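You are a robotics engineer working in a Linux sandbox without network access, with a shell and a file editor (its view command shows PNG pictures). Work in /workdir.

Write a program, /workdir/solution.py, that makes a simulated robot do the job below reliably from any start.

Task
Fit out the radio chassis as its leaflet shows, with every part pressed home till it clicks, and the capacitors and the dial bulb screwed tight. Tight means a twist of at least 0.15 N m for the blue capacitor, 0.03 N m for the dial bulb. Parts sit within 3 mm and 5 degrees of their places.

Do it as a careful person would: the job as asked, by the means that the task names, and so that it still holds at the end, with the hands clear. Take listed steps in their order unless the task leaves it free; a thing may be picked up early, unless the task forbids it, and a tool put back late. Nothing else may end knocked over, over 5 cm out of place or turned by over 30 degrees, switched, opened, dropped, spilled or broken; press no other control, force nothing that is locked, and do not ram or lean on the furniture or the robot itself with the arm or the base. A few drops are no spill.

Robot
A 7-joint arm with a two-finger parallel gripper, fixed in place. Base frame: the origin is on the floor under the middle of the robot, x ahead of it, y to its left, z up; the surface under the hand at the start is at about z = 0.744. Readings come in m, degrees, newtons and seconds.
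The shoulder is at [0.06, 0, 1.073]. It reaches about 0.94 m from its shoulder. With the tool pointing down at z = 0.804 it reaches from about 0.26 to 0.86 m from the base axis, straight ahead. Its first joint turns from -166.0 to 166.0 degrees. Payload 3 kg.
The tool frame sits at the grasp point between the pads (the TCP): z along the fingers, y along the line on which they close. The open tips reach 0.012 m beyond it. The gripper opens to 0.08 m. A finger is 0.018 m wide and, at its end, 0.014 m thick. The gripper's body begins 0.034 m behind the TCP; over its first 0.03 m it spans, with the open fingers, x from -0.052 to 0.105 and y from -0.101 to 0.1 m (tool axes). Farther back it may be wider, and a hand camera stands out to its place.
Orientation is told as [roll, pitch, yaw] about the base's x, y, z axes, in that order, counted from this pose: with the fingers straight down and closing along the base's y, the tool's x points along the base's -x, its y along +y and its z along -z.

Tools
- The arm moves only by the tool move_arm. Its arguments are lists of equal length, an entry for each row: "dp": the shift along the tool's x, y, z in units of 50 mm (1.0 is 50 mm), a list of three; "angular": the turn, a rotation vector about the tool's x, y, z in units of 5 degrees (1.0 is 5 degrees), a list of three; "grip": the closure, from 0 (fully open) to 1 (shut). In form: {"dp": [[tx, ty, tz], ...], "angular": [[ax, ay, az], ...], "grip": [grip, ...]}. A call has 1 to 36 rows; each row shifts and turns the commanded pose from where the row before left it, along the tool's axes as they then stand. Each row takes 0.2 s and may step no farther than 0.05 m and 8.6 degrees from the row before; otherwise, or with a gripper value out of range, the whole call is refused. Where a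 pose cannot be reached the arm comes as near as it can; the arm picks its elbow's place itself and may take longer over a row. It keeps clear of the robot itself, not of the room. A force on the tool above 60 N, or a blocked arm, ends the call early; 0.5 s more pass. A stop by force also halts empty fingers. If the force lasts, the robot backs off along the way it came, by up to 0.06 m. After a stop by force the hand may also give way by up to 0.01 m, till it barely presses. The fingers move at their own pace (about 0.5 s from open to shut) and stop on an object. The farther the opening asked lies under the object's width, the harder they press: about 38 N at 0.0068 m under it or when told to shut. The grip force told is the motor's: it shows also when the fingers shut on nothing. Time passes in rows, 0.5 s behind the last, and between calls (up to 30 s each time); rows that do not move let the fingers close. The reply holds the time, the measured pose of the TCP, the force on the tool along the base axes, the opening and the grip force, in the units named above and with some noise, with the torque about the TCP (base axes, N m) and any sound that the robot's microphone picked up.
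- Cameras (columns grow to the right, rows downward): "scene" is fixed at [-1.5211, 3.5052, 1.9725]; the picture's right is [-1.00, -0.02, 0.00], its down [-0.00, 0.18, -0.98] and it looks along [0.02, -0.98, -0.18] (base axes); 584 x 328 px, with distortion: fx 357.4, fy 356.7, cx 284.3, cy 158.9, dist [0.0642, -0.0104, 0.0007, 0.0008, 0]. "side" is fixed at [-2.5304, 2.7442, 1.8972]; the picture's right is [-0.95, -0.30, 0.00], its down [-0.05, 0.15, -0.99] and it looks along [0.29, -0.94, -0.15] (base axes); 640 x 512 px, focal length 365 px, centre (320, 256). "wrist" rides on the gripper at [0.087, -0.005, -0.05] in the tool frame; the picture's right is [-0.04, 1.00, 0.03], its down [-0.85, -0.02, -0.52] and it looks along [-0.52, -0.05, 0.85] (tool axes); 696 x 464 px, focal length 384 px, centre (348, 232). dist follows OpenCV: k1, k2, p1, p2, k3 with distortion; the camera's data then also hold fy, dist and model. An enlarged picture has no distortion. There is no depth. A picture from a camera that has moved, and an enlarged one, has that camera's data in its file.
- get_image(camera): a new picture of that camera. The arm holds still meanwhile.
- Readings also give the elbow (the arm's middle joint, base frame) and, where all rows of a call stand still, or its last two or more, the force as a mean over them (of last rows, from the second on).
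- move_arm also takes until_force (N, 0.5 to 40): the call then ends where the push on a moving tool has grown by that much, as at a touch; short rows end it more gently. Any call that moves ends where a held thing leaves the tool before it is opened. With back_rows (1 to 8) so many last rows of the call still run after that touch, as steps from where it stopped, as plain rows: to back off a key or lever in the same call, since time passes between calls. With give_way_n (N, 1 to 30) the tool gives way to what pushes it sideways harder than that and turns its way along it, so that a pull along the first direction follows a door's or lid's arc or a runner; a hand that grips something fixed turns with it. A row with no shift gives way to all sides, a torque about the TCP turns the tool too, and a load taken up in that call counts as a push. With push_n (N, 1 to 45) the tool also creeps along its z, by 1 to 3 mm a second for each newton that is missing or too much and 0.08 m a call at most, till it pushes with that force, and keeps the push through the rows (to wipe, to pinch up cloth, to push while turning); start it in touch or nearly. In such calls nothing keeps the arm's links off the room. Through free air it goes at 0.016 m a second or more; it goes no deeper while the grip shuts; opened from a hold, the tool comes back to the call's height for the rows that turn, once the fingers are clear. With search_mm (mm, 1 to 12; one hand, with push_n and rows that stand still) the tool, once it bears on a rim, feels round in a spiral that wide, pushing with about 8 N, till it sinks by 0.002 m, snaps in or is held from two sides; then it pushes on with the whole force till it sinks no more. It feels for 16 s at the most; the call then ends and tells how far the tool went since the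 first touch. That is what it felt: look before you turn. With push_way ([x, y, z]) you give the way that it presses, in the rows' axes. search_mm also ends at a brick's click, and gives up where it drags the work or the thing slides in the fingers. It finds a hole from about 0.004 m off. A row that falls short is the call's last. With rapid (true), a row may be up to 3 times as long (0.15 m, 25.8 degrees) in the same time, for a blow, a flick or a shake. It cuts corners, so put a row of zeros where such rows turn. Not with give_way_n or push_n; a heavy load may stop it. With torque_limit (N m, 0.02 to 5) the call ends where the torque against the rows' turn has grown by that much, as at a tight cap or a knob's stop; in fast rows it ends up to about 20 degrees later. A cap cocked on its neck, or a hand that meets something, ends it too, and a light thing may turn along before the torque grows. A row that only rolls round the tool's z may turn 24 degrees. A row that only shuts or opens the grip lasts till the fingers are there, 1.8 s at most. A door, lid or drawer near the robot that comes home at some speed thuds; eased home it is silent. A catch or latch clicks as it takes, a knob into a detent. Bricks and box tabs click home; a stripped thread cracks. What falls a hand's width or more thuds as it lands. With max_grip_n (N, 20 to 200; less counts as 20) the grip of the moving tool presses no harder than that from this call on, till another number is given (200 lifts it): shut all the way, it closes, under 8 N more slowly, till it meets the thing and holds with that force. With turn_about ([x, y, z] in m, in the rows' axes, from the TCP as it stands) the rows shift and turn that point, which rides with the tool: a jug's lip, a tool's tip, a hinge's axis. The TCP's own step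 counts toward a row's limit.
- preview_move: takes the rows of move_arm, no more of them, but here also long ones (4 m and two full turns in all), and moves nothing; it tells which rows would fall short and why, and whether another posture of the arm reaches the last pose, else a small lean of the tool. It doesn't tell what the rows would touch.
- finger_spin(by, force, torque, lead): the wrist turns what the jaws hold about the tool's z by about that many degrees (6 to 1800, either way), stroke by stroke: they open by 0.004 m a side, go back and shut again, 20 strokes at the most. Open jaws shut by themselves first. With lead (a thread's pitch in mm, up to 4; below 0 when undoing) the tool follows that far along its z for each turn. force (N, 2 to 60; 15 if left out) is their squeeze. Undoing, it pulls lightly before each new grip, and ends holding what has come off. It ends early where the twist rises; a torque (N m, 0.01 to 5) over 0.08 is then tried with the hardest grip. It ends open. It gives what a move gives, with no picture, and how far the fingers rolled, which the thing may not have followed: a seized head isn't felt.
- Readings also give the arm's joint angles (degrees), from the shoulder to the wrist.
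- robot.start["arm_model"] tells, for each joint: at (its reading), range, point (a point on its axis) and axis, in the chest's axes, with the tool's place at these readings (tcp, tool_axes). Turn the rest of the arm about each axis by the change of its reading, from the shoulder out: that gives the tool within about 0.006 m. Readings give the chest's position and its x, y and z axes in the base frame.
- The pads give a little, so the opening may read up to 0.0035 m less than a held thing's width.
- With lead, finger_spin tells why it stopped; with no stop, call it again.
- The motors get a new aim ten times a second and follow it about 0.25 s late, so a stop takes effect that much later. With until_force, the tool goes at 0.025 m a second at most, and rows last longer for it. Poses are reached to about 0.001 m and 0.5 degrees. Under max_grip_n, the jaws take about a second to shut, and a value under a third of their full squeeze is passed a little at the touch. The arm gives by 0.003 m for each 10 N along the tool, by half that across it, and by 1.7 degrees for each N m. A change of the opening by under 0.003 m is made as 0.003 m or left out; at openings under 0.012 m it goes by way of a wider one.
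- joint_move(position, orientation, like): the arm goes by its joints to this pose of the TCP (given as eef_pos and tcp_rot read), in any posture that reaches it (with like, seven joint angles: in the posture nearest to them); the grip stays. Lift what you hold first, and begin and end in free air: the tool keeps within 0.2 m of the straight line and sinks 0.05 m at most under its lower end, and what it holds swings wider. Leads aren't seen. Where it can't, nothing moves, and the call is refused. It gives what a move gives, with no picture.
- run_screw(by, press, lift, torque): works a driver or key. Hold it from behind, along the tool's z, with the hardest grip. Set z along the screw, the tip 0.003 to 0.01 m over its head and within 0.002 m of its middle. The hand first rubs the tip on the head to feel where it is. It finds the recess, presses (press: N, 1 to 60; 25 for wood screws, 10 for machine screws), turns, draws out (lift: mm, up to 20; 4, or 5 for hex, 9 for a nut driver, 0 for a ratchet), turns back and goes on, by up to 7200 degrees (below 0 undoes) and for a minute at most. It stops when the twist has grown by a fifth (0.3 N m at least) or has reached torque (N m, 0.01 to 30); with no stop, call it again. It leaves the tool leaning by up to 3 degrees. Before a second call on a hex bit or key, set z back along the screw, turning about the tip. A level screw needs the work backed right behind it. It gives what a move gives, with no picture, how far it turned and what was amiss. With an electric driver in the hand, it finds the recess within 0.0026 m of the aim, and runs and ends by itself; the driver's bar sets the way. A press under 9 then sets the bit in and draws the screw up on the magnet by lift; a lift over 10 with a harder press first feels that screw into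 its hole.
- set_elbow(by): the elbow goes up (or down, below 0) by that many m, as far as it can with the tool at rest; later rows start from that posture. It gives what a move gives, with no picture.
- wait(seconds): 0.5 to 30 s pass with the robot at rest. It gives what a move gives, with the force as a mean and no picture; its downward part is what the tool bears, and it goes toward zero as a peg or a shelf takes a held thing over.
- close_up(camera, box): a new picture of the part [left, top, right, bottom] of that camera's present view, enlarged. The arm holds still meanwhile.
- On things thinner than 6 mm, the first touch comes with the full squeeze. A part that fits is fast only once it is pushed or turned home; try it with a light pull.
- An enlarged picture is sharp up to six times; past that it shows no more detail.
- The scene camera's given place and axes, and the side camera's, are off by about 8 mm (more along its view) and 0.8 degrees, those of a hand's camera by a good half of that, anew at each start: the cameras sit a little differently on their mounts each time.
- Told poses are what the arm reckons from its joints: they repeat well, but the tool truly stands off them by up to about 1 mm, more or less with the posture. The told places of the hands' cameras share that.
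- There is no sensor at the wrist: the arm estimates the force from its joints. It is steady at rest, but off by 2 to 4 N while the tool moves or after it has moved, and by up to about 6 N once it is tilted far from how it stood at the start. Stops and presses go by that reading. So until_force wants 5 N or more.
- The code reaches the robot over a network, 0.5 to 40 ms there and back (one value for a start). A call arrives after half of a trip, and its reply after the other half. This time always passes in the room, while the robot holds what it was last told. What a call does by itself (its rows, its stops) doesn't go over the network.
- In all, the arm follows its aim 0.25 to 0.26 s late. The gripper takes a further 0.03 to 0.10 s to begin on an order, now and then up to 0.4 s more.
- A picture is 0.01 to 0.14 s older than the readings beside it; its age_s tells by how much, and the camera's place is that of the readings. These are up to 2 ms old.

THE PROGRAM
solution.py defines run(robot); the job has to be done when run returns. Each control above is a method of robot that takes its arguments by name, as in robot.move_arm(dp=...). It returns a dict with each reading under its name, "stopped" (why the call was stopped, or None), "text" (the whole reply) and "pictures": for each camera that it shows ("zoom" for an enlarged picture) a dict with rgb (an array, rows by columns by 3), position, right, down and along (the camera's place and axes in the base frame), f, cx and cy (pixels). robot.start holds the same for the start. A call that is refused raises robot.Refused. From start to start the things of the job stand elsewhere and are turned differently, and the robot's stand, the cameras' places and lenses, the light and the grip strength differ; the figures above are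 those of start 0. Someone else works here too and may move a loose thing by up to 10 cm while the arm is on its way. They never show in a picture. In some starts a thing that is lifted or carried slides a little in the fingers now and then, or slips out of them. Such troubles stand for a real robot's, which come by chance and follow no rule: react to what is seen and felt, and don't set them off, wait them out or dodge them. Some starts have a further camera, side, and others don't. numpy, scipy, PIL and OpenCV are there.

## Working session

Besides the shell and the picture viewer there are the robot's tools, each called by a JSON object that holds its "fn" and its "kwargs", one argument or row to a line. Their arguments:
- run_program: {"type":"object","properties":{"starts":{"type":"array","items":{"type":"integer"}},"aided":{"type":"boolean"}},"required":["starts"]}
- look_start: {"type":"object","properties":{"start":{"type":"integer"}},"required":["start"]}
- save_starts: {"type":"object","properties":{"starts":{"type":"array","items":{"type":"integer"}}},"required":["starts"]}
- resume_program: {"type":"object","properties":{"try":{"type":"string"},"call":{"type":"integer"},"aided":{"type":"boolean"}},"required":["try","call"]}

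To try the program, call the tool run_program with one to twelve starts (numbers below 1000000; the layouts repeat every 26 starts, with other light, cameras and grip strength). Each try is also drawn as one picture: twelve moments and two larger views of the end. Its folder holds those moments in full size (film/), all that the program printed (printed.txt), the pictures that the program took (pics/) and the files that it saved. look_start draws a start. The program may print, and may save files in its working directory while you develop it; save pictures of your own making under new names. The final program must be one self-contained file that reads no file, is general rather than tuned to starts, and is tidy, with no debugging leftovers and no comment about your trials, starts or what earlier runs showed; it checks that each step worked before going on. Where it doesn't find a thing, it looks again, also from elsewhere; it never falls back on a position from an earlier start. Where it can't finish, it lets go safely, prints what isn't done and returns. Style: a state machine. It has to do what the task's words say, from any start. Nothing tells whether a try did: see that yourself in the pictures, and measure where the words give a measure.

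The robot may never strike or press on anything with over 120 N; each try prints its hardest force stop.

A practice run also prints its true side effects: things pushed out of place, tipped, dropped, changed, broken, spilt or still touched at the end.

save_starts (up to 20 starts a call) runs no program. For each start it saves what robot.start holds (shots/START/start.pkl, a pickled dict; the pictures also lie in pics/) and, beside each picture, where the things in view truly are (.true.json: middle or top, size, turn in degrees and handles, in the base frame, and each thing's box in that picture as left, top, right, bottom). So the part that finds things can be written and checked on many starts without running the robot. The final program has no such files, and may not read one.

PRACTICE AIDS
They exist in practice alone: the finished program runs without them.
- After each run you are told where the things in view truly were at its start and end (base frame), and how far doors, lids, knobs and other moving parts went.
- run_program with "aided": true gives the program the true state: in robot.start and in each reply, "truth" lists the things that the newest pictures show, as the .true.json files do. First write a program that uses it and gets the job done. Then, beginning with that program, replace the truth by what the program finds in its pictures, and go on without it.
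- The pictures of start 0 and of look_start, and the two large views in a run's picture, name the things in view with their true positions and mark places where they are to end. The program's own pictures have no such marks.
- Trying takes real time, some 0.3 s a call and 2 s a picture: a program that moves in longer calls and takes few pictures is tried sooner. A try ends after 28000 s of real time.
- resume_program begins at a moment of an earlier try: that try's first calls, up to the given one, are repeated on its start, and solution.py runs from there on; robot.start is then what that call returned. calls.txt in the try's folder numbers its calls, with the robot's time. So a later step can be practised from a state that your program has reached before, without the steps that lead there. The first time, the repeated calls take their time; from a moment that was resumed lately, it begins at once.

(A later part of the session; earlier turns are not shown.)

```bash
cd /workdir && cat dev/build.sh dev/brief.sh dev/hook.py
```

```text
#!/bin/bash
# usage: build.sh [extra files]; writes dev/lib.py and solution.py
cd /workdir; python3 - "$@" <<'P'
import glob,sys
s='\n\n\n'.join(open(f).read().strip('\n') for f in sorted(glob.glob('src/*.py')))+'\n'
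open('dev/lib.py','w').write(s)
if sys.argv[1:]!=['-']: open('solution.py','w').write(s+''.join('\n\n'+open(f).read() for f in sys.argv[1:]))
P
#!/bin/bash
# usage: brief.sh RUN : unusual events of each start
cd /workdir; for f in runs/$1_start*/log.txt; do echo "== $f"; awk '/^\[/{st=$1" "$2" "$3" "$5" "$6" "$7; n[$5]++} /!!|MISSING|limit at|chassis False|sight check.* s0\.[012]|sight pick.* s0\.[01]|saw.* s0\.(1|2[0-4])|slid ([3-9]|[0-9][0-9])/{print st" |"$0} /END/{print} END{for(k in n) printf "%s:%d ",k,n[k]; print ""}' $f | sed 's/  */ /g; s/T \[[^]]*\]//; s/mean force: \[[^]]*\]//; s/; the commanded pose is now the measured one//' | grep -v "chassis False" | cut -c1-${2:-170} | awk "NR<=22||/END/"; done
import pickle, time, sys, os
np.set_printoptions(suppress=True,linewidth=200,precision=3,legacy='1.25')
cv2.setNumThreads(1)
NAMES={'dial bulb':'dial bulb','white fuse':'fuse','black aerial rod':'aerial rod','red valve':'red valve','gold valve':'gold valve','grey valve':'grey valve','blue capacitor':'capacitor','small glass valve':'glass valve','copper coil':'coil','screening can':'screening can'}
MAX_CALLS,MAX_REAL,T0=2600,170*60,time.time()
class Log:
    f=None; truth=[]; pics=0; calls=0; clock=0; data=[]; state=''; tool=None
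def log(*a):
    print(*a,file=Log.f,flush=True)
def plain(p): return p and (p.kind.name,p.centre,p.axis,p.score)
def true_of(p):
    T=[t for t in Log.truth if NAMES.get(t['name'])==p.kind.name]
    return min(T,key=lambda t:np.linalg.norm(p.centre-t['centre'])) if T else None
def err(p,axes=np.eye(3)):
    t=true_of(p); return f"{p.kind.name} s{p.score:.2f} tilt {angle_between(p.axis,UP):.0f}"+(f" (true {t['tilt']}) err {((p.centre-t['centre'])@axes*1000).round(1)}" if t else f' at {p.centre}')
class Proxy:
    def __init__(s,r): s.r=r; s.start=r.start; s.Refused=r.Refused
    def __getattr__(s,n):
        def f(**k):
            if Log.calls>=MAX_CALLS or time.time()-T0>MAX_REAL: raise SystemExit('dev limit')
            d=getattr(s.r,n)(**k); Log.calls+=1; Log.clock=d.get('clock',Log.clock)
            if n=='get_image':
                Log.pics+=1; Log.truth=d.get('truth') or []
                if 'heard' in d['text']: log('      get_image',re.findall('heard.*',d['text']))
            else:
                extra=[l for l in d['text'].split('\n') if l and not l.startswith(('clock','eef_pos','tcp_rot','ft_force','wrist_torque','grip_width','finger_force','joint angles','elbow','chest','joints allow','stops so far'))]
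                if d['stopped'] or (Log.state in('pick','make_room') and k.get('grip')==[1,1]) or (Log.state in('press','tamp') and d['ft_force'][2]>40) or 'push_n' in k or k.get('until_force')==30 or n=='finger_spin' or any('heard' in l or 'reach' in l or 'short' in l for l in extra):
                    log(f'      #{Log.calls}',n,{a:b for a,b in k.items() if a not in('dp','angular','grip','push_way')},np.array(d['eef_pos'])*1000,'F',d['ft_force'],'T',d['wrist_torque'],'w',d['grip_width'],'|',' / '.join(extra).replace("the force on the tool changed by as much as was asked; the commanded pose now lies on the row's line, as far along as the tool got",'UF')[:400])
            return d
        return f
def hook(job):
    import types
    bench,arm=job.bench,job.arm
    def wrap(name):
        f=getattr(job,name)
        def g():
            Log.state=name
            if name!='choose': log(f'[{Log.clock:.0f}s #{Log.calls} p{Log.pics} cpu{time.process_time():.0f}] {name.upper()}',job.seat and job.seat.name)
            try: r=f()
            except (ValueError,IndexError,TypeError,AttributeError,KeyError,cv2.error):
                import traceback; log('   !! ERROR',traceback.format_exc()); raise Setback('error')
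            except Setback as e: log('   !! SETBACK',e,arm.pose.position,np.degrees(arm.joints).round()); raise
            if name=='choose' and r is State.PICK:
                h=job.grasp.pose.to_tool(job.part); A=job.grasp.pose.axes
                log(f'   grasp {job.part.kind.name} use{job.grasp.use} c{job.grasp.cost:.1f} skew{np.degrees(np.arcsin(np.clip(h.axis[1],-1,1))):.0f} lean{np.degrees(np.arcsin(np.clip(-h.axis[2],-1,1))):.0f} roll{np.degrees(np.arcsin(A[2,1])):.0f} at {(h.centre*1000).round()} w{job.grasp.width*1000:.1f} open{job.grasp.opening*1000:.0f} xyz {job.part.centre}')
            if name in('inspect','search'):
                for p in bench.just_seen: log('   saw',err(p))
            if name in('inspect','search','survey') and bench.missing(): log('   MISSING',dict(bench.missing()))
            if name=='survey': log('   found',[(p.kind.name,round(p.score,2)) for p in bench.loose],'scale',bench.chassis.scale)
            if name=='read': log('   ',[s.name for s in bench.seats[5:8]])
            if name in('insert','press') and job.held and job.seating: log(f'   short {job.short_of_seat()*1000:.1f} aside',((arm.pose.position-job.seating.pose.position)*1000).round(1)[:2])
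            return r
        setattr(job,name,g)
    for s in State:
        if s is not State.DONE: wrap(s.name.lower())
    shoot=bench.camera.shoot
    def shoot2():
        v=shoot()
        Log.data.append(dict(pic=Log.pics,call=Log.calls,state=Log.state,p=arm.pose.position,R=arm.pose.axes,w=arm.width,q=arm.joints,truth=Log.truth,held=plain(job.held),part=plain(job.part),seat=job.seat and vars(job.seat).copy(),chassis=bench.chassis and vars(bench.chassis).copy(),err=bench.camera.mount_error,white=bench.white,loose=[plain(p) for p in bench.loose],done=[s.done for s in bench.seats],names=[s.name for s in bench.seats],
            table=bench.table and (vars(bench.table.frame),bench.table.low,bench.table.high),cards=[vars(k) for k in bench.cards],holders=[vars(h.frame) for h in bench.holders]))
        return v
    bench.camera.shoot=shoot2
    lah=job.look_at_held
    def lah2():
        before=arm.pose.to_world(job.held); r=lah(); log('   held',err(arm.pose.to_world(job.held),arm.pose.axes),'| prior',err(before,arm.pose.axes).split('err')[-1],f'slid {r[1]*1000:.1f}'); return r
    job.look_at_held=lah2
    sg=bench.sighting
    def sg2(views,part,*a):
        r=sg(views,part,*a); log('   sight',Log.state,err(r),'off',((r.centre-part.centre)*1000).round(1)); return r
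    bench.sighting=sg2
    tc=bench.track_chassis
    def tc2(views):
        c=bench.chassis; r=tc(views); T=[t for t in Log.truth if 'chassis' in t['name']]
        log('   chassis',r,'moved',((bench.chassis.origin-c.origin)*1000).round(1),round(bench.chassis.yaw-c.yaw,2),'err',T and ((bench.chassis.origin-T[0]['centre'])[:2]*1000).round(1)); return r
    bench.track_chassis=tc2
def run(robot):
    Log.f=open('log.txt','w'); job=Job(Proxy(robot)); hook(job)
    try: job.run()
    finally:
        log(f'[{Log.clock:.0f}s #{Log.calls} p{Log.pics} cpu{time.process_time():.0f}] END',__import__('resource').getrusage(0).ru_maxrss//1024,[s.name for s in job.bench.seats if not s.done])
        pickle.dump(dict(data=Log.data,start={k:v for k,v in robot.start.items() if k!='pictures'}),open('log.pkl','wb'))
```

```bash
cd /workdir && dev/build.sh dev/hook.py && cat src/00_head.py src/50_arm.py
```

```text
"""Fits out the radio chassis as its leaflet shows."""
import re
from collections import Counter
from copy import copy
from dataclasses import dataclass, replace
from enum import Enum, auto
from functools import cache
from itertools import cycle, islice, permutations, product

import cv2
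import numpy as np
from scipy import fft, ndimage
from scipy.spatial.transform import Rotation, Slerp


# ---------------------------------------------------------------- geometry

MM = 0.001
UP = np.array([0.0, 0.0, 1.0])
TOOL_DOWN = np.diag([-1.0, 1.0, -1.0])
SHOULDER = np.array([0.06, 0.0, 1.073])
ROUGH_TABLE_Z = 0.744


def unit(v):
    return v / np.maximum(np.linalg.norm(v, axis=-1, keepdims=True), 1e-12)


def turn(axis, degrees):
    """Rotation matrix (or a stack of them) about 'x', 'y' or 'z'."""
    vector = np.radians(degrees)[..., None] * np.eye(3)["xyz".index(axis)]
    return Rotation.from_rotvec(vector).as_matrix()


def spin(vector):
    return Rotation.from_rotvec(vector).as_matrix()


def heading(degrees):
    a = np.radians(degrees)
    return np.stack([np.cos(a), np.sin(a), 0 * a], -1)


def azimuth(v):
    return np.degrees(np.arctan2(v[..., 1], v[..., 0]))


def angle_between(a, b):
    return np.degrees(np.arccos(np.clip(np.sum(unit(a) * unit(b), -1), -1, 1)))


def flat_distance(a, b):
    return np.linalg.norm((a - b)[..., :2], axis=-1)


def corner_distance(a, b):
    """Signed distance from a square corner, given the distances beyond its two sides."""
    return np.hypot(np.maximum(a, 0), np.maximum(b, 0)) + np.minimum(np.maximum(a, b), 0)


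class Grid:
    """A raster on a plane: columns run along axes[:, 0], rows along axes[:, 1]."""

    def __init__(self, origin, axes, x_range, y_range, step):
        self.axes, self.step = axes, step
        self.corner = origin + axes[:, :2] @ [x_range[0], y_range[0]]
        self.shape = tuple(int(round((r[1] - r[0]) / step)) + 1 for r in (y_range, x_range))

    def point(self, row, col):
        return self.corner + self.step * (np.multiply.outer(col, self.axes[:, 0])
                                          + np.multiply.outer(row, self.axes[:, 1]))

    def points(self):
        return self.point(*np.indices(self.shape))

    def cell(self, points):
        local = (points - self.corner) @ self.axes[:, :2] / self.step
        return local[..., 1], local[..., 0]

    def window(self, middle, half):
        """The slices and the grid of the cells around a point."""
        first, last = (np.clip(np.round(np.array(self.cell(middle)) + side * half / self.step).astype(int),
                               0, np.array(self.shape) - 1) for side in (-1, 1))
        y_range, x_range = np.transpose([first, last]) * self.step
        return tuple(map(slice, first, last + 1)), Grid(self.corner, self.axes, x_range, y_range, self.step)


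def robust_fit(misses, start, tolerances):
    """Minimises the rows of misses(x), playing down outliers, with a unit pull of x toward zero."""
    x = np.array(start, float)
    for tolerance in tolerances:
        base = misses(x)
        weight = np.broadcast_to(1 / (1 + (base ** 2).sum(1, keepdims=True) / tolerance ** 2), base.shape)
        slope = np.stack([(misses(x + 1e-3 * e) - base).ravel() / 1e-3 for e in np.eye(len(x))], 1)
        weighted = slope.T * weight.ravel()
        x -= np.linalg.solve(weighted @ slope + np.eye(len(x)), weighted @ base.ravel() + x)
    return x
# ---------------------------------------------------------------- the arm

FULL_OPENING = 0.08
TIP, HALF_FINGER = 0.0129, 0.009
FINGER_BOXES = [((-9, 9), (0, 14), (-5, 12.9)), ((-10.5, 10.5), (0, 26), (-34, -5))]
BODY_BOXES = [((-22, 22), (-101, 101), (-60, -34)), ((-32, 32), (-102, 102), (-100, -60)),
              ((-52, -22), (-20, 20), (-82, -46)),  # the plug behind
              ((32, 98), (-20, 20), (-85, -51)), ((98, 110), (-20, 20), (-85, -68)),  # the camera
              ((-45, 70), (-70, 45), (-140, -104))]  # the flange
EASY_JOINTS = np.radians([(-120, 120), (-50, 92), (-1, 1), (42, 165), (-125, 125), (5, 165), (-200, 110)])
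LEEWAY = np.array([7, 7, 7, 16, 7, 25, 7])  # degrees by which the joints may pass those ranges if need be
GIVE = 0.4 * MM  # for each newton of a push
MOST_PUSH = 45


@dataclass
class Pose:
    """Place and axes (as columns) of the tool, or a stack of them."""
    position: np.ndarray
    axes: np.ndarray

    def __getitem__(self, index):
        return Pose(self.position[index], self.axes[index])

    def __len__(self):
        return len(self.position)

    def shifted(self, by):
        position = self.position + by
        return Pose(position, np.broadcast_to(self.axes, position.shape + (3,)))

    def world(self, points):
        return points @ np.swapaxes(self.axes, -1, -2) + self.position[..., None, :]

    def to_world(self, part):
        return replace(part, centre=self.position + self.axes @ part.centre, axis=self.axes @ part.axis)

    def to_tool(self, part):
        return replace(part, centre=(part.centre - self.position) @ self.axes, axis=part.axis @ self.axes)


def join(poses):
    return Pose(np.concatenate([p.position.reshape(-1, 3) for p in poses]),
                np.concatenate([p.axes.reshape(-1, 3, 3) for p in poses]))


def box_skins(boxes, step):
    """Points (m) on the sides and the far end of boxes given in mm."""
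    skins = []
    for box in boxes:
        points = np.array(list(product(*(np.linspace(*r, int(np.ceil(np.ptp(r) / step)) + 1) for r in box))))
        skins.append(points[np.isin(points[:, 0], box[0]) | np.isin(points[:, 1], box[1]) | (points[:, 2] == box[2][1])])
    return np.concatenate(skins) * MM


FINGER, BODY, ROUGH_BODY = box_skins(FINGER_BOXES, 7.5), box_skins(BODY_BOXES, 14), box_skins(BODY_BOXES, 34)


def fingers(opening):
    """Points on both fingers in the tool's axes, for one opening or for each of many."""
    one = FINGER + np.multiply.outer(opening, [[0, 0.5, 0]])
    return np.concatenate([one, one * [1, -1, 1]], -2)


class ArmModel:
    """The arm's kinematics, for many postures at once. Postures are planned with the elbow up."""
    BALL_RADII = np.array([0.06, 0.055, 0.055, 0.055, 0.052, 0.05, 0.05, 0.05])

    def __init__(self, start):
        model, chest = start["arm_model"], np.array(start["chest position"])
        self.zero = np.radians(model["at"])
        self.pivots, self.axes = np.array(model["point"]) + chest, unit(np.array(model["axis"]))
        self.tool = Pose(np.array(model["tcp"]) + chest, np.array(model["tool_axes"]).T)
        self.crosses = np.cross(np.eye(3), self.axes[:, None])

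    def forward(self, joints):
        """The tool's poses, and a point and a direction for each joint's axis."""
        rotation, shift, pivots, axes = np.tile(np.eye(3), (len(joints), 1, 1)), 0, [], []
        for angle, pivot, axis, cross in zip((joints - self.zero).T[..., None, None], self.pivots, self.axes, self.crosses):
            pivots.append(rotation @ pivot + shift)
            axes.append(rotation @ axis)
            rotation = rotation @ (np.eye(3) + np.sin(angle) * cross + (1 - np.cos(angle)) * (cross @ cross))
            shift = pivots[-1] - rotation @ pivot
        tool = Pose(rotation @ self.tool.position + shift, rotation @ self.tool.axes)
        return tool, np.stack(pivots, 1), np.stack(axes, 1)

    def solve(self, poses, joints, rounds=14):
        """Postures near the given ones for the poses, and whether they reach them."""
        free = np.arange(7) != 2
        for _ in range(rounds):
            tool, pivots, axes = self.forward(joints)
            miss = np.hstack([poses.position - tool.position, 0.15 * np.cross(tool.axes, poses.axes, axis=1).sum(2)])
            slopes = np.concatenate([np.cross(axes, tool.position[:, None] - pivots), 0.3 * axes], 2) * free[:, None]
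            step = (slopes @ np.linalg.solve(np.swapaxes(slopes, 1, 2) @ slopes + 1e-4 * np.eye(6), miss[..., None]))[..., 0]
            joints = joints + step / np.maximum(1, np.abs(step).max(1, keepdims=True) / 0.5)
            joints[:, 3] = np.clip(joints[:, 3], 0.58, 3.2)
        return joints, np.linalg.norm(miss, axis=1) < MM

    def first_guess(self, poses):
        """A posture that has the poses' orientations and is bent toward them."""
        joints = np.tile([0.0, 0.5, 0.0, 1.7, 0.0, 0.0, 0.0], (len(poses), 1))
        joints[:, 0] = np.radians(azimuth(poses.position - 0.2 * poses.axes[..., 2] - SHOULDER))
        tool, _, axes = self.forward(joints)
        wrist = np.stack([np.cross(axes[:, 5], axes[:, 4]), axes[:, 5], axes[:, 4]], 2)
        m = np.swapaxes(wrist, 1, 2) @ poses.axes @ np.swapaxes(tool.axes, 1, 2) @ wrist
        joints[:, 4] = np.arctan2(m[:, 1, 2], np.maximum(m[:, 0, 2], 0.3))
        joints[:, 5] = np.maximum(np.arccos(np.clip(m[:, 2, 2], -1, 1)), 0.5)
        joints[:, 6] = np.arctan2(m[:, 1, 0] - m[:, 0, 1], m[:, 0, 0] + m[:, 1, 1]) - joints[:, 4]
        return joints

    def postures(self, poses, leeway=0.0):
        """A posture for each pose and how strained it is; the strain is infinite where none is found."""
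        joints, reached = self.solve(poses, self.first_guess(poses))
        middle, half = EASY_JOINTS.mean(1), np.ptp(EASY_JOINTS, axis=1) / 2
        off = (joints - middle + np.pi) % (2 * np.pi) - np.pi
        beyond = np.degrees(np.abs(off) - half)
        beyond[:, 6] += 4 * np.maximum(beyond[:, 3], 0)  # a tightly folded arm swings aside, which rolls the last joint
        beyond = np.maximum(beyond, 0)
        return middle + off, np.where(reached & (beyond <= leeway).all(1), ((off / half) ** 6 + beyond).sum(1), np.inf)

    def clearance(self, joints, scene):
        """How far the forearm and the wrist stay from the scene."""
        _, pivots, axes = self.forward(joints)
        elbow, wrist, last, side = pivots[:, 3], pivots[:, 5], pivots[:, 6], axes[:, 5]
        knuckle = last + axes[:, 6] * ((wrist - last) * axes[:, 6]).sum(1, keepdims=True)
        balls = [(elbow + wrist) / 2, wrist - 0.1 * axes[:, 4] + 0.06 * side, wrist, wrist + 0.04 * side,
                 wrist + 0.082 * side, knuckle - 0.04 * axes[:, 6], knuckle, knuckle + 0.06 * axes[:, 6]]
        return (scene.clearance(np.stack(balls, 1), 0.12) - self.BALL_RADII).min(1)


def to_column(points):
    """How far points stay from the robot's own column."""
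    return flat_distance(points, SHOULDER) - 0.14


class Setback(Exception):
    """A step has not worked; the program looks again and starts it anew."""


class Arm:
    """Moves the tool and keeps the newest readings."""

    def __init__(self, robot):
        self.robot, self.model = robot, ArmModel(robot.start)
        self.opening, self.clicked = FULL_OPENING, False
        self.note(robot.start)

    def note(self, reply):
        axes = Rotation.from_euler("xyz", reply["tcp_rot"], degrees=True).as_matrix() @ TOOL_DOWN
        self.pose = Pose(np.array(reply["eef_pos"], float), axes)
        self.joints = np.radians(reply["joint angles"])
        self.width, self.force = reply["grip_width"], np.array(reply["ft_force"], float)
        self.stopped, self.rolled = reply.get("stopped") or "", reply.get("fingers rolled", 0)
        self.listen(reply)

    def listen(self, reply):
        """A part snaps as it comes home, and pops if it springs loose again."""
        for sound in re.findall("snap|click|pop", " ".join(re.findall("heard.*", reply.get("text", "")))):
            self.clicked = sound != "pop"

    @property
    def empty(self):
        return self.width < 4 * MM

    def call(self, control, **arguments):
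        try:
            self.note(getattr(self.robot, control)(**arguments))
        except self.robot.Refused as refusal:
            raise Setback(f"{control} was refused: {refusal}") from refusal

    def rows(self, shifts, turns, **options):
        closure = float(np.clip(1 - self.opening / FULL_OPENING, 0, 1))
        self.call("move_arm", dp=(shifts / 0.05).tolist(), angular=(np.degrees(turns) / 5).tolist(),
                  grip=[closure] * len(shifts), **options)

    def rest(self, rows=1, **options):
        self.rows(np.zeros((rows, 3)), np.zeros((rows, 3)), **options)

    def set_opening(self, opening):
        self.opening = min(opening, FULL_OPENING)
        self.rest(2)

    def follow(self, way, speed, **options):
        """Goes through the poses at about that speed (m/s), gently at both ends, unless something stops it."""
        way = join([self.pose, way])
        turns = Rotation.from_matrix(way.axes)
        legs = np.maximum(np.linalg.norm(np.diff(way.position, axis=0), axis=1) / (0.2 * speed),
                          (turns[:-1].inv() * turns[1:]).magnitude() / np.radians(min(8, 60 * speed)))
        run = np.append(0, np.cumsum(legs + 1e-6))
        ramp = 1 + int(speed / 0.08)
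        count = int(np.ceil(run[-1])) + ramp - 1
        pace = np.minimum(np.minimum(np.arange(count), np.arange(count)[::-1]) + 1, ramp)
        at = np.append(0, np.cumsum(pace)) / pace.sum() * run[-1]
        places, turns = np.stack([np.interp(at, run, c) for c in way.position.T], 1), Slerp(run, turns)(at)
        shifts, twists = turns[:-1].inv().apply(np.diff(places, axis=0)), (turns[:-1].inv() * turns[1:]).as_rotvec()
        for first in range(0, count, 36):
            if first and (self.stopped or self.miss(Pose(places[first], turns[first].as_matrix())) > 8 * MM):
                break
            self.rows(shifts[first:first + 36], twists[first:first + 36], **options)

    def miss(self, pose):
        """How far the tool is from the pose, counting a degree as a millimetre."""
        angle = Rotation.from_matrix(self.pose.axes.T @ pose.axes).magnitude()
        return max(np.linalg.norm(self.pose.position - pose.position), np.degrees(angle) * MM)

    def raise_elbow(self):
        joints, strain = self.model.postures(join([self.pose]), LEEWAY)
        planned, present = self.model.forward(np.vstack([joints, self.joints]))[1][:, 3, 2]
        if np.isfinite(strain[0]) and planned > present + 0.015:
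            self.call("set_elbow", by=float(planned - present))

    def unwind(self):
        """If the shoulder has turned far aside, draws the tool up and in, where the elbow can be raised again."""
        bearing = azimuth(self.pose.position - SHOULDER)
        if abs(np.degrees(self.joints[0]) - bearing) > 70:
            for place in (np.append(self.pose.position[:2], SHOULDER[2]), SHOULDER + 0.38 * heading(bearing)):
                self.follow(Pose(place, self.pose.axes), 0.1)
            self.raise_elbow()

    def plan_way(self, goal, joints, scene, load):
        """A way that rises, swings over by the joints and ends above the goal, keeping the load's points clear."""
        share = np.linspace(0, 1, 31)[:, None]
        postures = self.joints + share * (joints - self.joints)
        swing = self.model.forward(postures)[0]
        swing = swing.shifted((1 - share) * (self.pose.position - swing.position[0])
                              + share * (goal.position - swing.position[-1]))
        lowest = scene.height(swing.world(load)).min(1)
        between = np.interp(share[:, 0], (0, 1), lowest[[0, -1]])
        home = scene.table.frame.world([0, 450, 0])
        inward = unit((home - swing.position) * [1, 1, 0]) * np.minimum(1, 5 * np.minimum(share, 1 - share))
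        best, best_lack = None, np.inf
        for level, pull in sorted(product((0.06, 0.09, 0.12, 0.15, 0.18, 0.24, 0.32), (0, 0.04, 0.1, 0.18)), key=sum):
            way = swing.shifted(np.outer(np.maximum(between, level) - lowest, UP) + pull * inward)
            points = way.world(load)
            bent, reached = self.model.solve(way, postures, 6)
            around = np.minimum(scene.to_walls(points), to_column(points)).min(1)
            gaps = [scene.to_solids(points, 0.03).min(1) - 0.02, around - min(0.025, *around[[0, -1]]) + MM,
                    self.model.clearance(bent, scene) - 0.015, np.where(reached, 0, -0.008)]
            lack = -np.min(gaps)
            if lack < best_lack - MM:
                best, best_lack = way, lack
            if lack <= 0:
                break
        if best_lack > 0.012:
            raise Setback("no clear way leads there")
        return best

    def glide(self, way, speed):
        """A move through free air, which nothing should stop."""
        self.follow(way, speed)
        if self.stopped:
            raise Setback(self.stopped)

    def feel(self, way, speed, force=7):
        """A move that ends at a touch; tells whether it did."""
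        self.follow(way, speed, until_force=force)
        if self.stopped and "force" not in self.stopped:
            raise Setback(self.stopped)
        return bool(self.stopped)

    def push_way(self):
        """Downward and a little aside, because the loaded arm yields outward and along the tool."""
        return unit(-UP + (0.25 * self.pose.axes[:, 2] - 0.14 * heading(azimuth(self.pose.position))) * [1, 1, 0])

    def push(self, force, **options):
        way = self.push_way() @ self.pose.axes
        self.rest(4, push_n=min(force, MOST_PUSH), push_way=way.tolist(), **options)
        if force > MOST_PUSH and not (self.clicked or self.stopped):
            self.rows(np.outer([0.5, 0.5, 0, 0], way) * (force - MOST_PUSH) * GIVE, np.zeros((4, 3)))

    def relax(self):
        """Takes off what is left of a push."""
        if self.force[2] > 5:
            self.feel(self.pose.shifted(-GIVE * self.force[2] * self.push_way()), 0.02)

    def load(self, held):
        return np.concatenate([ROUGH_BODY, fingers(max(self.opening, self.width))] + ([held.skin()[::7]] if held else []))

    def come_down(self, goal, scene, held=None):
        """Goes straight to the goal, and feels its way wherever anything is near."""
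        way = goal.shifted(np.linspace(1, 0, 25)[:, None] * (self.pose.position - goal.position))
        free = np.logical_and.accumulate(scene.clearance(way.world(self.load(held)), 0.02).min(1) > 0.015).sum()
        if free > 3:
            self.glide(way[free - 1], 0.1)
        if free < len(way) and self.feel(goal, 0.02) and self.miss(goal) > 1.2 * MM:
            raise Setback("the hand met something")
        self.confirm(goal)

    def confirm(self, pose):
        if self.miss(pose) > 8 * MM:
            raise Setback("the arm fell short")

    def swing_over(self, goal, scene, held=None):
        """Brings the tool, with the part that it may hold, to a clear place straight above the goal."""
        joints, strain = self.model.postures(join([goal]), LEEWAY)
        if np.isinf(strain[0]):
            raise Setback("the place is out of reach")
        way, speed = self.plan_way(goal, joints[0], scene, self.load(held)), 0.13 if held else 0.2
        if self.miss(way[0]) > 5 * MM:
            self.glide(way[0], speed)
        if self.miss(way[-1]) > 2 * MM or self.miss(way[15]) > 2 * MM:
            self.glide(way, speed)
        self.raise_elbow()
        self.confirm(way[-1])


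class Camera:
    """The camera on the hand."""

    def __init__(self, arm):
        self.arm, self.mount_error = arm, np.zeros(6)
        view = self.view(arm.robot.start["pictures"]["wrist"])
        self.mount = Pose((view.eye - arm.pose.position) @ arm.pose.axes,
                          Rotation.from_matrix(arm.pose.axes.T @ view.axes).as_matrix())

    def view(self, picture):
        return View(picture, self.arm.pose, self.arm.width, self.mount_error)

    def shoot(self):
        self.arm.call("wait", seconds=0.5)
        reply = self.arm.robot.get_image(camera="wrist")
        self.arm.listen(reply)
        return self.view(reply["pictures"]["wrist"])

    def aimed(self, eyes, target, rolls, pitches):
        """Poses that show the target that many degrees above the middle, the picture's foot toward the roll."""
        along = unit(target - eyes)
        right = unit(np.cross(heading(rolls), along))
        axes = np.stack([right, np.cross(along, right), along], -1) @ turn("x", -pitches) @ self.mount.axes.T
        return Pose(eyes - axes @ self.mount.position, axes)

    def look(self, scene, target, offset, rolls=range(0, 360, 15), held=None):
        """A view of the target from as near that offset as the arm gets with ease; a list of one or none."""
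        pull, lift, roll, pitch = np.array(list(product((0, 0.02, 0.05, 0.09, 0.15, 0.24), (0, 0.05, 0.11), rolls, (3, 15)))).T
        inward = unit((scene.table.frame.world([0, 450, 0]) - target - offset) * [1, 1, 0])
        poses = self.aimed(target + offset + np.outer(pull, inward) + np.outer(lift, UP), target, roll, pitch)
        joints, strain = self.arm.model.postures(poses)
        points = poses.world(self.arm.load(held))
        gap = np.minimum.reduce([scene.clearance(points), to_column(points), scene.height(points) - 0.07]).min(1)
        gap = np.minimum(gap, self.arm.model.clearance(joints, scene))
        cost = strain + 30 * (pull + lift) + 0.6 * np.linalg.norm(joints - self.arm.joints, axis=1) + 0.01 * pitch
        cost[gap < 0.03] = np.inf
        if np.isinf(cost.min()):
            return []
        pose = poses[np.argmin(cost)]
        self.arm.swing_over(pose, scene, held)
        if self.arm.miss(pose) > 0.01:
            self.arm.glide(pose, 0.15)
        return [self.shoot()]
```

```bash
cd /workdir && cat src/80_job.py
```

```text
# ---------------------------------------------------------------- the job

THREAD_PITCH = 1.5
LEAST_TURN = 450  # degrees; a thread that binds sooner is crossed
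FIRST_TOUCH = {"dial bulb": 4.1, "fuse": 4.5, "aerial rod": 4.5, "capacitor": 4.8, "glass valve": 6.5, "coil": 4,
               "screening can": 11, **dict.fromkeys(PRINTED_VALVES, 6.5)}  # mm short of the seat
PUSHES = (10, 18, 26, 34, 42, 53)
MATCHED = ("screening can",)  # these look alike, but each clicks in one of their seats only
STEADY = CLIPPED + ("coil", "screening can")  # these rest in their seats even before they click
AWKWARD = 16  # the cost of a grasp that may well fail
MOST_EFFORT = 150


class State(Enum):
    OVERLOOK = auto()
    SURVEY = auto()
    READ = auto()
    CHOOSE = auto()
    SEARCH = auto()
    INSPECT = auto()
    MAKE_ROOM = auto()
    PICK = auto()
    SET_DOWN = auto()
    INSERT = auto()
    PRESS = auto()
    TAMP = auto()
    SCREW = auto()
    CHECK = auto()
    RECOVER = auto()
    FINISH = auto()
    DONE = auto()


EFFORTS = {State.OVERLOOK: 15, State.SURVEY: 25, State.READ: 10, State.MAKE_ROOM: 10, State.SEARCH: 3}


def cost_of(move):
    return move.cost if move else 99


def aim(pose, held, goal):
    """The pose nearest to the given one that has the held part at the goal."""
    axis = pose.axes @ held.axis
    axes = spin(np.cross(axis, goal.axis) * np.sign(axis @ goal.axis)) @ pose.axes
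    return Pose(goal.centre - axes @ held.centre, axes)


class Job:
    """The state machine; each state is the method of its name, which returns the next state."""

    def __init__(self, robot):
        self.arm = Arm(robot)
        self.bench = Bench(self.arm)
        self.swings = cycle((0, 35, -35))
        self.leaflet_read = False
        self.part = self.grasp = None  # the part to be taken next, and how
        self.held = None  # the part in the hand, in the tool's axes
        self.fumbles = 0  # setbacks since it was taken
        self.seating = None  # how the hand is to bring it home
        self.failed_grasps, self.used_spots = [], []

    def run(self):
        state = State.OVERLOOK
        while state is not State.DONE:
            seat = self.seat
            if seat:
                seat.effort += EFFORTS.get(state, 1)
            if not seat or seat.effort > MOST_EFFORT:
                state = State.FINISH
            try:
                state = getattr(self, state.name.lower())()
            except (Setback, ValueError, IndexError, cv2.error) as setback:  # the latter where pictures show too little
                print(f"{state.name.lower()}: {setback}")
                state = State.DONE if state is State.FINISH else State.RECOVER
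        left = [seat.name for seat in self.bench.seats if not seat.done]
        print("Not fitted: " + ", ".join(left) if left else "All parts are fitted.")

    @property
    def seat(self):
        return next((seat for seat in self.bench.seats if not seat.done), None)

    # ---- looking

    def overlook(self):
        self.bench.overlook(next(self.swings))
        return State.SURVEY

    def survey(self):
        self.bench.survey()
        return State.CHOOSE

    def read(self):
        self.leaflet_read = self.bench.read_leaflet()
        if not self.leaflet_read:
            raise Setback("no leaflet shows the chassis")
        return State.CHOOSE

    def inspect(self):
        self.bench.inspect(self.part)
        return State.CHOOSE

    def search(self):
        self.bench.search(self.bench.leads.pop())
        return State.CHOOSE

    def choose(self):
        bench = self.bench
        if not bench.kinds:
            return State.SURVEY if bench.chassis else State.OVERLOOK
        if not self.leaflet_read:
            return State.READ
        if not bench.missing():
            bench.leads.clear()
        if bench.leads:
            return State.SEARCH
        parts = self.hemmed_in() or [part for part in bench.loose if part.kind.name == self.seat.name]
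        if not parts:
            return State.SURVEY
        self.part, self.grasp = self.easiest(parts)
        if not self.grasp:
            self.part, self.grasp = self.easiest([self.part] + self.in_the_way(parts))
        if self.part not in bench.just_seen:
            return State.INSPECT
        if cost_of(self.grasp) > AWKWARD and self.room_helps():
            return State.MAKE_ROOM
        if not self.grasp:
            bench.just_seen = []
            self.seat.effort += 20
            raise Setback(f"the hand does not get at the {self.part.kind.name}")
        return State.PICK

    def easiest(self, parts):
        """The part that is the easiest to take, and its grasp."""
        grasps = [(part, plan_grasp(self.arm, self.bench.scene, part, self.failed_grasps, self.seating_cost))
                  for part in parts]
        return min(grasps, key=lambda pair: cost_of(pair[1]) - 2 * (pair[0] in self.bench.just_seen))

    def seating_for(self, held, width, leeway):
        bench = self.bench
        seated = bench.seated(bench.free_seats(held.kind.name)[0])
        return plan_seating(self.arm, bench.scene, held, width, seated, bench.blindness, leeway)

    def seating_cost(self, held, width):
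        with_ease = self.seating_for(held, width, 0)
        if with_ease:
            return min(0.3 * with_ease.cost, 3)
        return 5.5 if self.seating_for(held, width, 0.7 * LEEWAY) else np.inf

    def in_the_way(self, parts):
        """The loose parts without which the hand would get at one of these."""
        return [other for part, other in product(parts, self.bench.loose)
                if other is not part and flat_distance(other.centre, part.centre) < 0.13
                and plan_grasp(self.arm, self.bench.scene.without(other), part)]

    def hemmed_in(self):
        """The loose parts that would be hard to get at once the next seat is filled."""
        seat, now, parts = self.seat, self.bench.scene, []
        seated = self.bench.seated(seat)
        for part in self.bench.loose:
            if not seat.cleared and flat_distance(part.centre, seated.centre) < 0.2:
                later = cost_of(plan_grasp(self.arm, Scene(now.table, now.solids + [seated]), part))
                if later > 12 and later > cost_of(plan_grasp(self.arm, now, part)) + 1:
                    parts.append(part)
        seat.cleared = not parts
        return parts

    def room_helps(self):
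        """Whether the part would be easier to take with the chassis drawn away from it."""
        arm, bench, shift = self.arm, self.bench, self.bench.shift_away(self.part)
        if np.linalg.norm(shift) < 0.01 or not plan_drawing(arm, bench.scene, bench.chassis, shift):
            return False
        then = plan_grasp(arm, bench.after_drawing(shift).scene, self.part, self.failed_grasps)
        return cost_of(then) < cost_of(self.grasp) - 3

    # ---- handling

    def make_room(self):
        """Draws the chassis a little away from the part."""
        arm, bench = self.arm, self.bench
        bench.refind_chassis()
        scene, shift = bench.scene, bench.shift_away(self.part)
        hold = plan_drawing(arm, scene, bench.chassis, shift)
        if not hold:
            raise Setback("there is no hold on the chassis")
        arm.opening = hold.opening
        arm.swing_over(hold.pose.shifted(0.04 * UP), scene)
        arm.come_down(hold.pose, scene)
        arm.set_opening(0)
        arm.feel(hold.pose.shifted(shift), 0.012, 30)
        shift = (arm.pose.position - hold.pose.position) * [1, 1, 0]
        bench.chassis, bench.drawn = bench.after_drawing(shift).chassis, bench.drawn + shift
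        self.let_go(hold.opening)
        bench.refind_chassis()
        return State.INSPECT

    def pick(self):
        arm, bench, part, grasp, scene = self.arm, self.bench, self.part, self.grasp, self.bench.scene
        bench.just_seen = []
        self.failed_grasps.append(grasp.pose)
        hover = grasp.pose.shifted(0.04 * way_out(grasp.pose.axes))
        arm.opening = grasp.opening
        arm.swing_over(hover, scene)
        arm.come_down(hover, scene)
        if bench.doubts(part) < 2 and not bench.shows_loose(bench.camera.shoot(), part):
            self.failed_grasps.pop()
            return self.doubt("it is not seen between the fingers")
        arm.come_down(grasp.pose, scene)
        arm.set_opening(0)
        least, most = sorted((grasp.width, 2 * part.kind.radius))
        if not 0.5 * least < arm.width < most + 3 * MM:
            arm.set_opening(grasp.opening)
            arm.feel(hover, 0.025, 15)
            return self.doubt("the fingers have not shut on it")
        held = arm.pose.to_tool(part)
        if arm.width < 2 * part.kind.radius + 2 * MM:
            held = replace(held, centre=held.centre * [1, 0, 1], axis=unit(held.axis * [1, 0, 1]))
        bench.loose.remove(part)
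        self.held, self.fumbles = held, 0
        arm.glide(hover, 0.05)
        self.failed_grasps.pop()
        return self.with_held()

    def doubt(self, reason):
        """Looks for the part again: nearby and on the whole table by turns."""
        print(f"{self.part.kind.name}: {reason}")
        self.bench.doubted.append(self.part)
        return State.INSPECT if self.bench.doubts(self.part) % 2 else State.SURVEY

    def with_held(self):
        name = self.held.kind.name
        ready = self.grasp.use == FIT and name == self.seat.name and self.fumbles < 2 * len(self.bench.free_seats(name))
        return State.INSERT if ready else State.SET_DOWN

    def look_at_held(self):
        """A view from here, with the held part masked, and how far that part has slid in the fingers."""
        view, pose = self.bench.camera.shoot(), self.arm.pose
        if self.arm.empty:
            raise Setback("the part has left the fingers")
        expected = pose.to_world(self.held)
        seen = fit_held(view, pose, expected, self.bench.scene.hidden)
        self.held = pose.to_tool(seen)
        view.mask(seen.skin())
        return view, apart(seen, expected)

    def let_go(self, opening):
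        self.arm.relax()
        self.held = None
        self.arm.set_opening(opening)
        self.arm.glide(self.arm.pose.shifted(0.045 * way_out(self.arm.pose.axes)), 0.07)

    def set_down(self):
        arm, bench, scene = self.arm, self.bench, self.bench.scene
        spots = free_spots(scene, (arm.pose.position + bench.seated(self.seat).centre) / 2, self.used_spots)
        for _ in range(3):
            can_stand = self.held.axis[2] < -0.5 and self.held.kind.name not in CLIPPED
            move = (can_stand and plan_setting_down(arm, scene, self.held, True, *spots)
                    or plan_setting_down(arm, scene, self.held, False, *spots))
            if not move:
                raise Setback("there is no place to set the part down")
            goal = move.pose.to_world(self.held)
            arm.swing_over(move.pose, scene, self.held)
            if goal.axis[2] < 0.7 or self.look_at_held()[1] < 4 * MM:
                break
        if goal.axis[2] > 0.7 or self.fumbles:
            self.used_spots.append(goal.centre)
        pose = aim(move.pose, self.held, goal)
        arm.come_down(pose.shifted(16 * MM * UP), scene, self.held)
        arm.feel(pose.shifted(-4 * MM * UP), 0.008)
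        self.part = replace(goal, score=1.0)
        bench.loose.append(self.part)
        self.let_go(move.opening)
        return State.INSPECT

    def insert(self):
        arm, bench, seat = self.arm, self.bench, self.seat
        for attempt in range(4):
            seated = bench.seated(seat)
            self.seating = self.seating_for(self.held, arm.width, 0.85 * LEEWAY)
            if not self.seating:
                return State.SET_DOWN
            arm.swing_over(self.seating.pose.shifted(0.04 * UP), bench.scene, self.held)
            view, slid = self.look_at_held()
            if not bench.track_chassis([view]) and attempt == 0:
                bench.refind_chassis(self.held)
            elif slid + apart(seated, bench.seated(seat)) < 5 * MM:
                break
        touch, arm.clicked = FIRST_TOUCH[seat.name] * MM, False
        pose = aim(self.seating.pose, self.held, bench.seated(seat))
        arm.glide(Pose(np.append(pose.position[:2], arm.pose.position[2]), pose.axes), 0.03)
        arm.come_down(pose.shifted(UP * (touch + 12 * MM)), bench.scene, self.held)
        bench.track_chassis([self.look_at_held()[0]])
        pose = self.seating.pose = aim(self.seating.pose, self.held, bench.seated(seat))
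        arm.glide(pose.shifted(UP * (touch + 8 * MM)), 0.02)
        arm.feel(pose.shifted(-2 * MM * UP), 0.007)
        for help_in in ({}, {"search_mm": 3}):
            if self.short_of_seat() > touch + 1.5 * MM and not arm.clicked:
                arm.push(10, **help_in)
        if self.short_of_seat() > touch + 3 * MM and not arm.clicked:
            raise Setback("the part has not entered its seat")
        return State.SCREW if seat.name in TIGHTENING else State.PRESS

    def short_of_seat(self):
        return self.arm.pose.position[2] - self.seating.pose.position[2]

    def push_till_click(self, travel):
        """Pushes harder and harder, unless the hand goes aside or sinks too far; tells whether it sank so far.

        A part that is down without a click and may belong in a seat not yet tried is only pushed lightly.
        """
        arm, name, start, sunk = self.arm, self.seat.name, self.arm.pose.position, False
        on_trial = name in MATCHED and self.fumbles < len(self.bench.free_seats(name)) - 1
        for force in PUSHES:
            wrong_seat = on_trial and force > 26 and self.short_of_seat() < 0
            if arm.clicked or sunk or wrong_seat or flat_distance(arm.pose.position, start) > 3.5 * MM:
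                break
            arm.push(force)
            sunk = start[2] - arm.pose.position[2] > travel
        arm.relax()
        return sunk

    def press(self):
        sunk = self.push_till_click(self.short_of_seat() + 4 * MM)
        if not (self.arm.clicked or self.seat.name in (STEADY if sunk else CLIPPED)):
            raise Setback("the part does not click")
        self.let_go(self.seating.opening)
        return State.CHECK if self.arm.clicked else State.TAMP

    def tamp(self):
        """Presses with the shut fingertips on a part that slid in the grip or sprang loose, or else takes it back."""
        arm, seating = self.arm, self.seating
        arm.set_opening(0)
        if arm.feel(seating.pose, 0.008):
            self.push_till_click(10 * MM)
        arm.glide(seating.pose.shifted(0.045 * UP), 0.05)
        arm.set_opening(seating.opening)
        if arm.clicked:
            return State.CHECK
        arm.feel(seating.pose, 0.015)
        arm.set_opening(0)
        self.held = seating.pose.to_tool(self.bench.seated(self.seat))
        raise Setback("the part does not click")

    def screw(self):
        """Turns the part till it is tight and a further try moves it no more; failing that, turns it out again."""
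        arm, turned = self.arm, 0
        squeeze, twist = TIGHTENING[self.seat.name]
        arm.relax()
        for by, firmness in ((1400, 1), (600, 1), (200, 1), (200, 2), (200, 2)):
            arm.call("finger_spin", by=by, lead=THREAD_PITCH, force=firmness * squeeze, torque=twist)
            turned += arm.rolled
            if "twist" in arm.stopped and arm.rolled < 30:
                if turned < LEAST_TURN:
                    break
                self.let_go(self.seating.opening)
                return State.CHECK
        arm.call("finger_spin", by=-2 * LEAST_TURN, lead=-THREAD_PITCH, force=40)
        arm.set_opening(0)
        raise Setback("the part does not screw home")

    def check(self):
        bench, seat = self.bench, self.seat
        view, place = bench.camera.shoot(), bench.seated(seat).centre
        if seat.name not in TIGHTENING and not self.arm.clicked:
            return State.TAMP
        seat.done = True
        if not bench.shows_seated([view], seat):
            seat.done = bench.shows_seated(bench.views_around(place, 0.2, 0.12, (60, 180, 300)), seat)
        if not seat.done:
            bench.leads.append(place)
            raise Setback("the part is not seen in its seat")
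        self.used_spots = []
        return State.CHOOSE

    def recover(self):
        """Backs off, and goes on with the part if the hand still has it; one that withstands a pull is home."""
        arm, bench = self.arm, self.bench
        self.fumbles += 1
        arm.relax()
        if self.held:
            arm.rest(2)
            if arm.empty:
                self.held = None
                bench.leads.append(arm.pose.position)
        if self.held and self.fumbles > 7:
            self.put_down_here()
        elif bench.table and bench.scene.height(arm.pose.position) < 0.16:
            if arm.feel(arm.pose.shifted(0.03 * way_out(arm.pose.axes)), 0.02, 15) and self.held:
                bench.leads.append(arm.pose.position)
                self.let_go(arm.width + 2 * SLACKS[1])
                arm.clicked = True
                return State.CHECK
        arm.unwind()
        if not self.held:
            return State.CHOOSE
        bench.put_off(self.seat)
        return self.with_held()

    def put_down_here(self):
        arm = self.arm
        arm.feel(arm.pose.shifted(-UP * self.bench.scene.height(arm.pose.position)), 0.02)
        self.bench.leads.append(arm.pose.position)
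        self.let_go(arm.width + 0.01)

    def finish(self):
        arm = self.arm
        if self.held:
            try:
                self.set_down()
            except Setback:
                self.put_down_here()
        arm.glide(arm.pose.shifted(UP * max(ROUGH_TABLE_Z + 0.3 - arm.pose.position[2], 0.01)), 0.1)
        return State.DONE


def run(robot):
    Job(robot).run()
```

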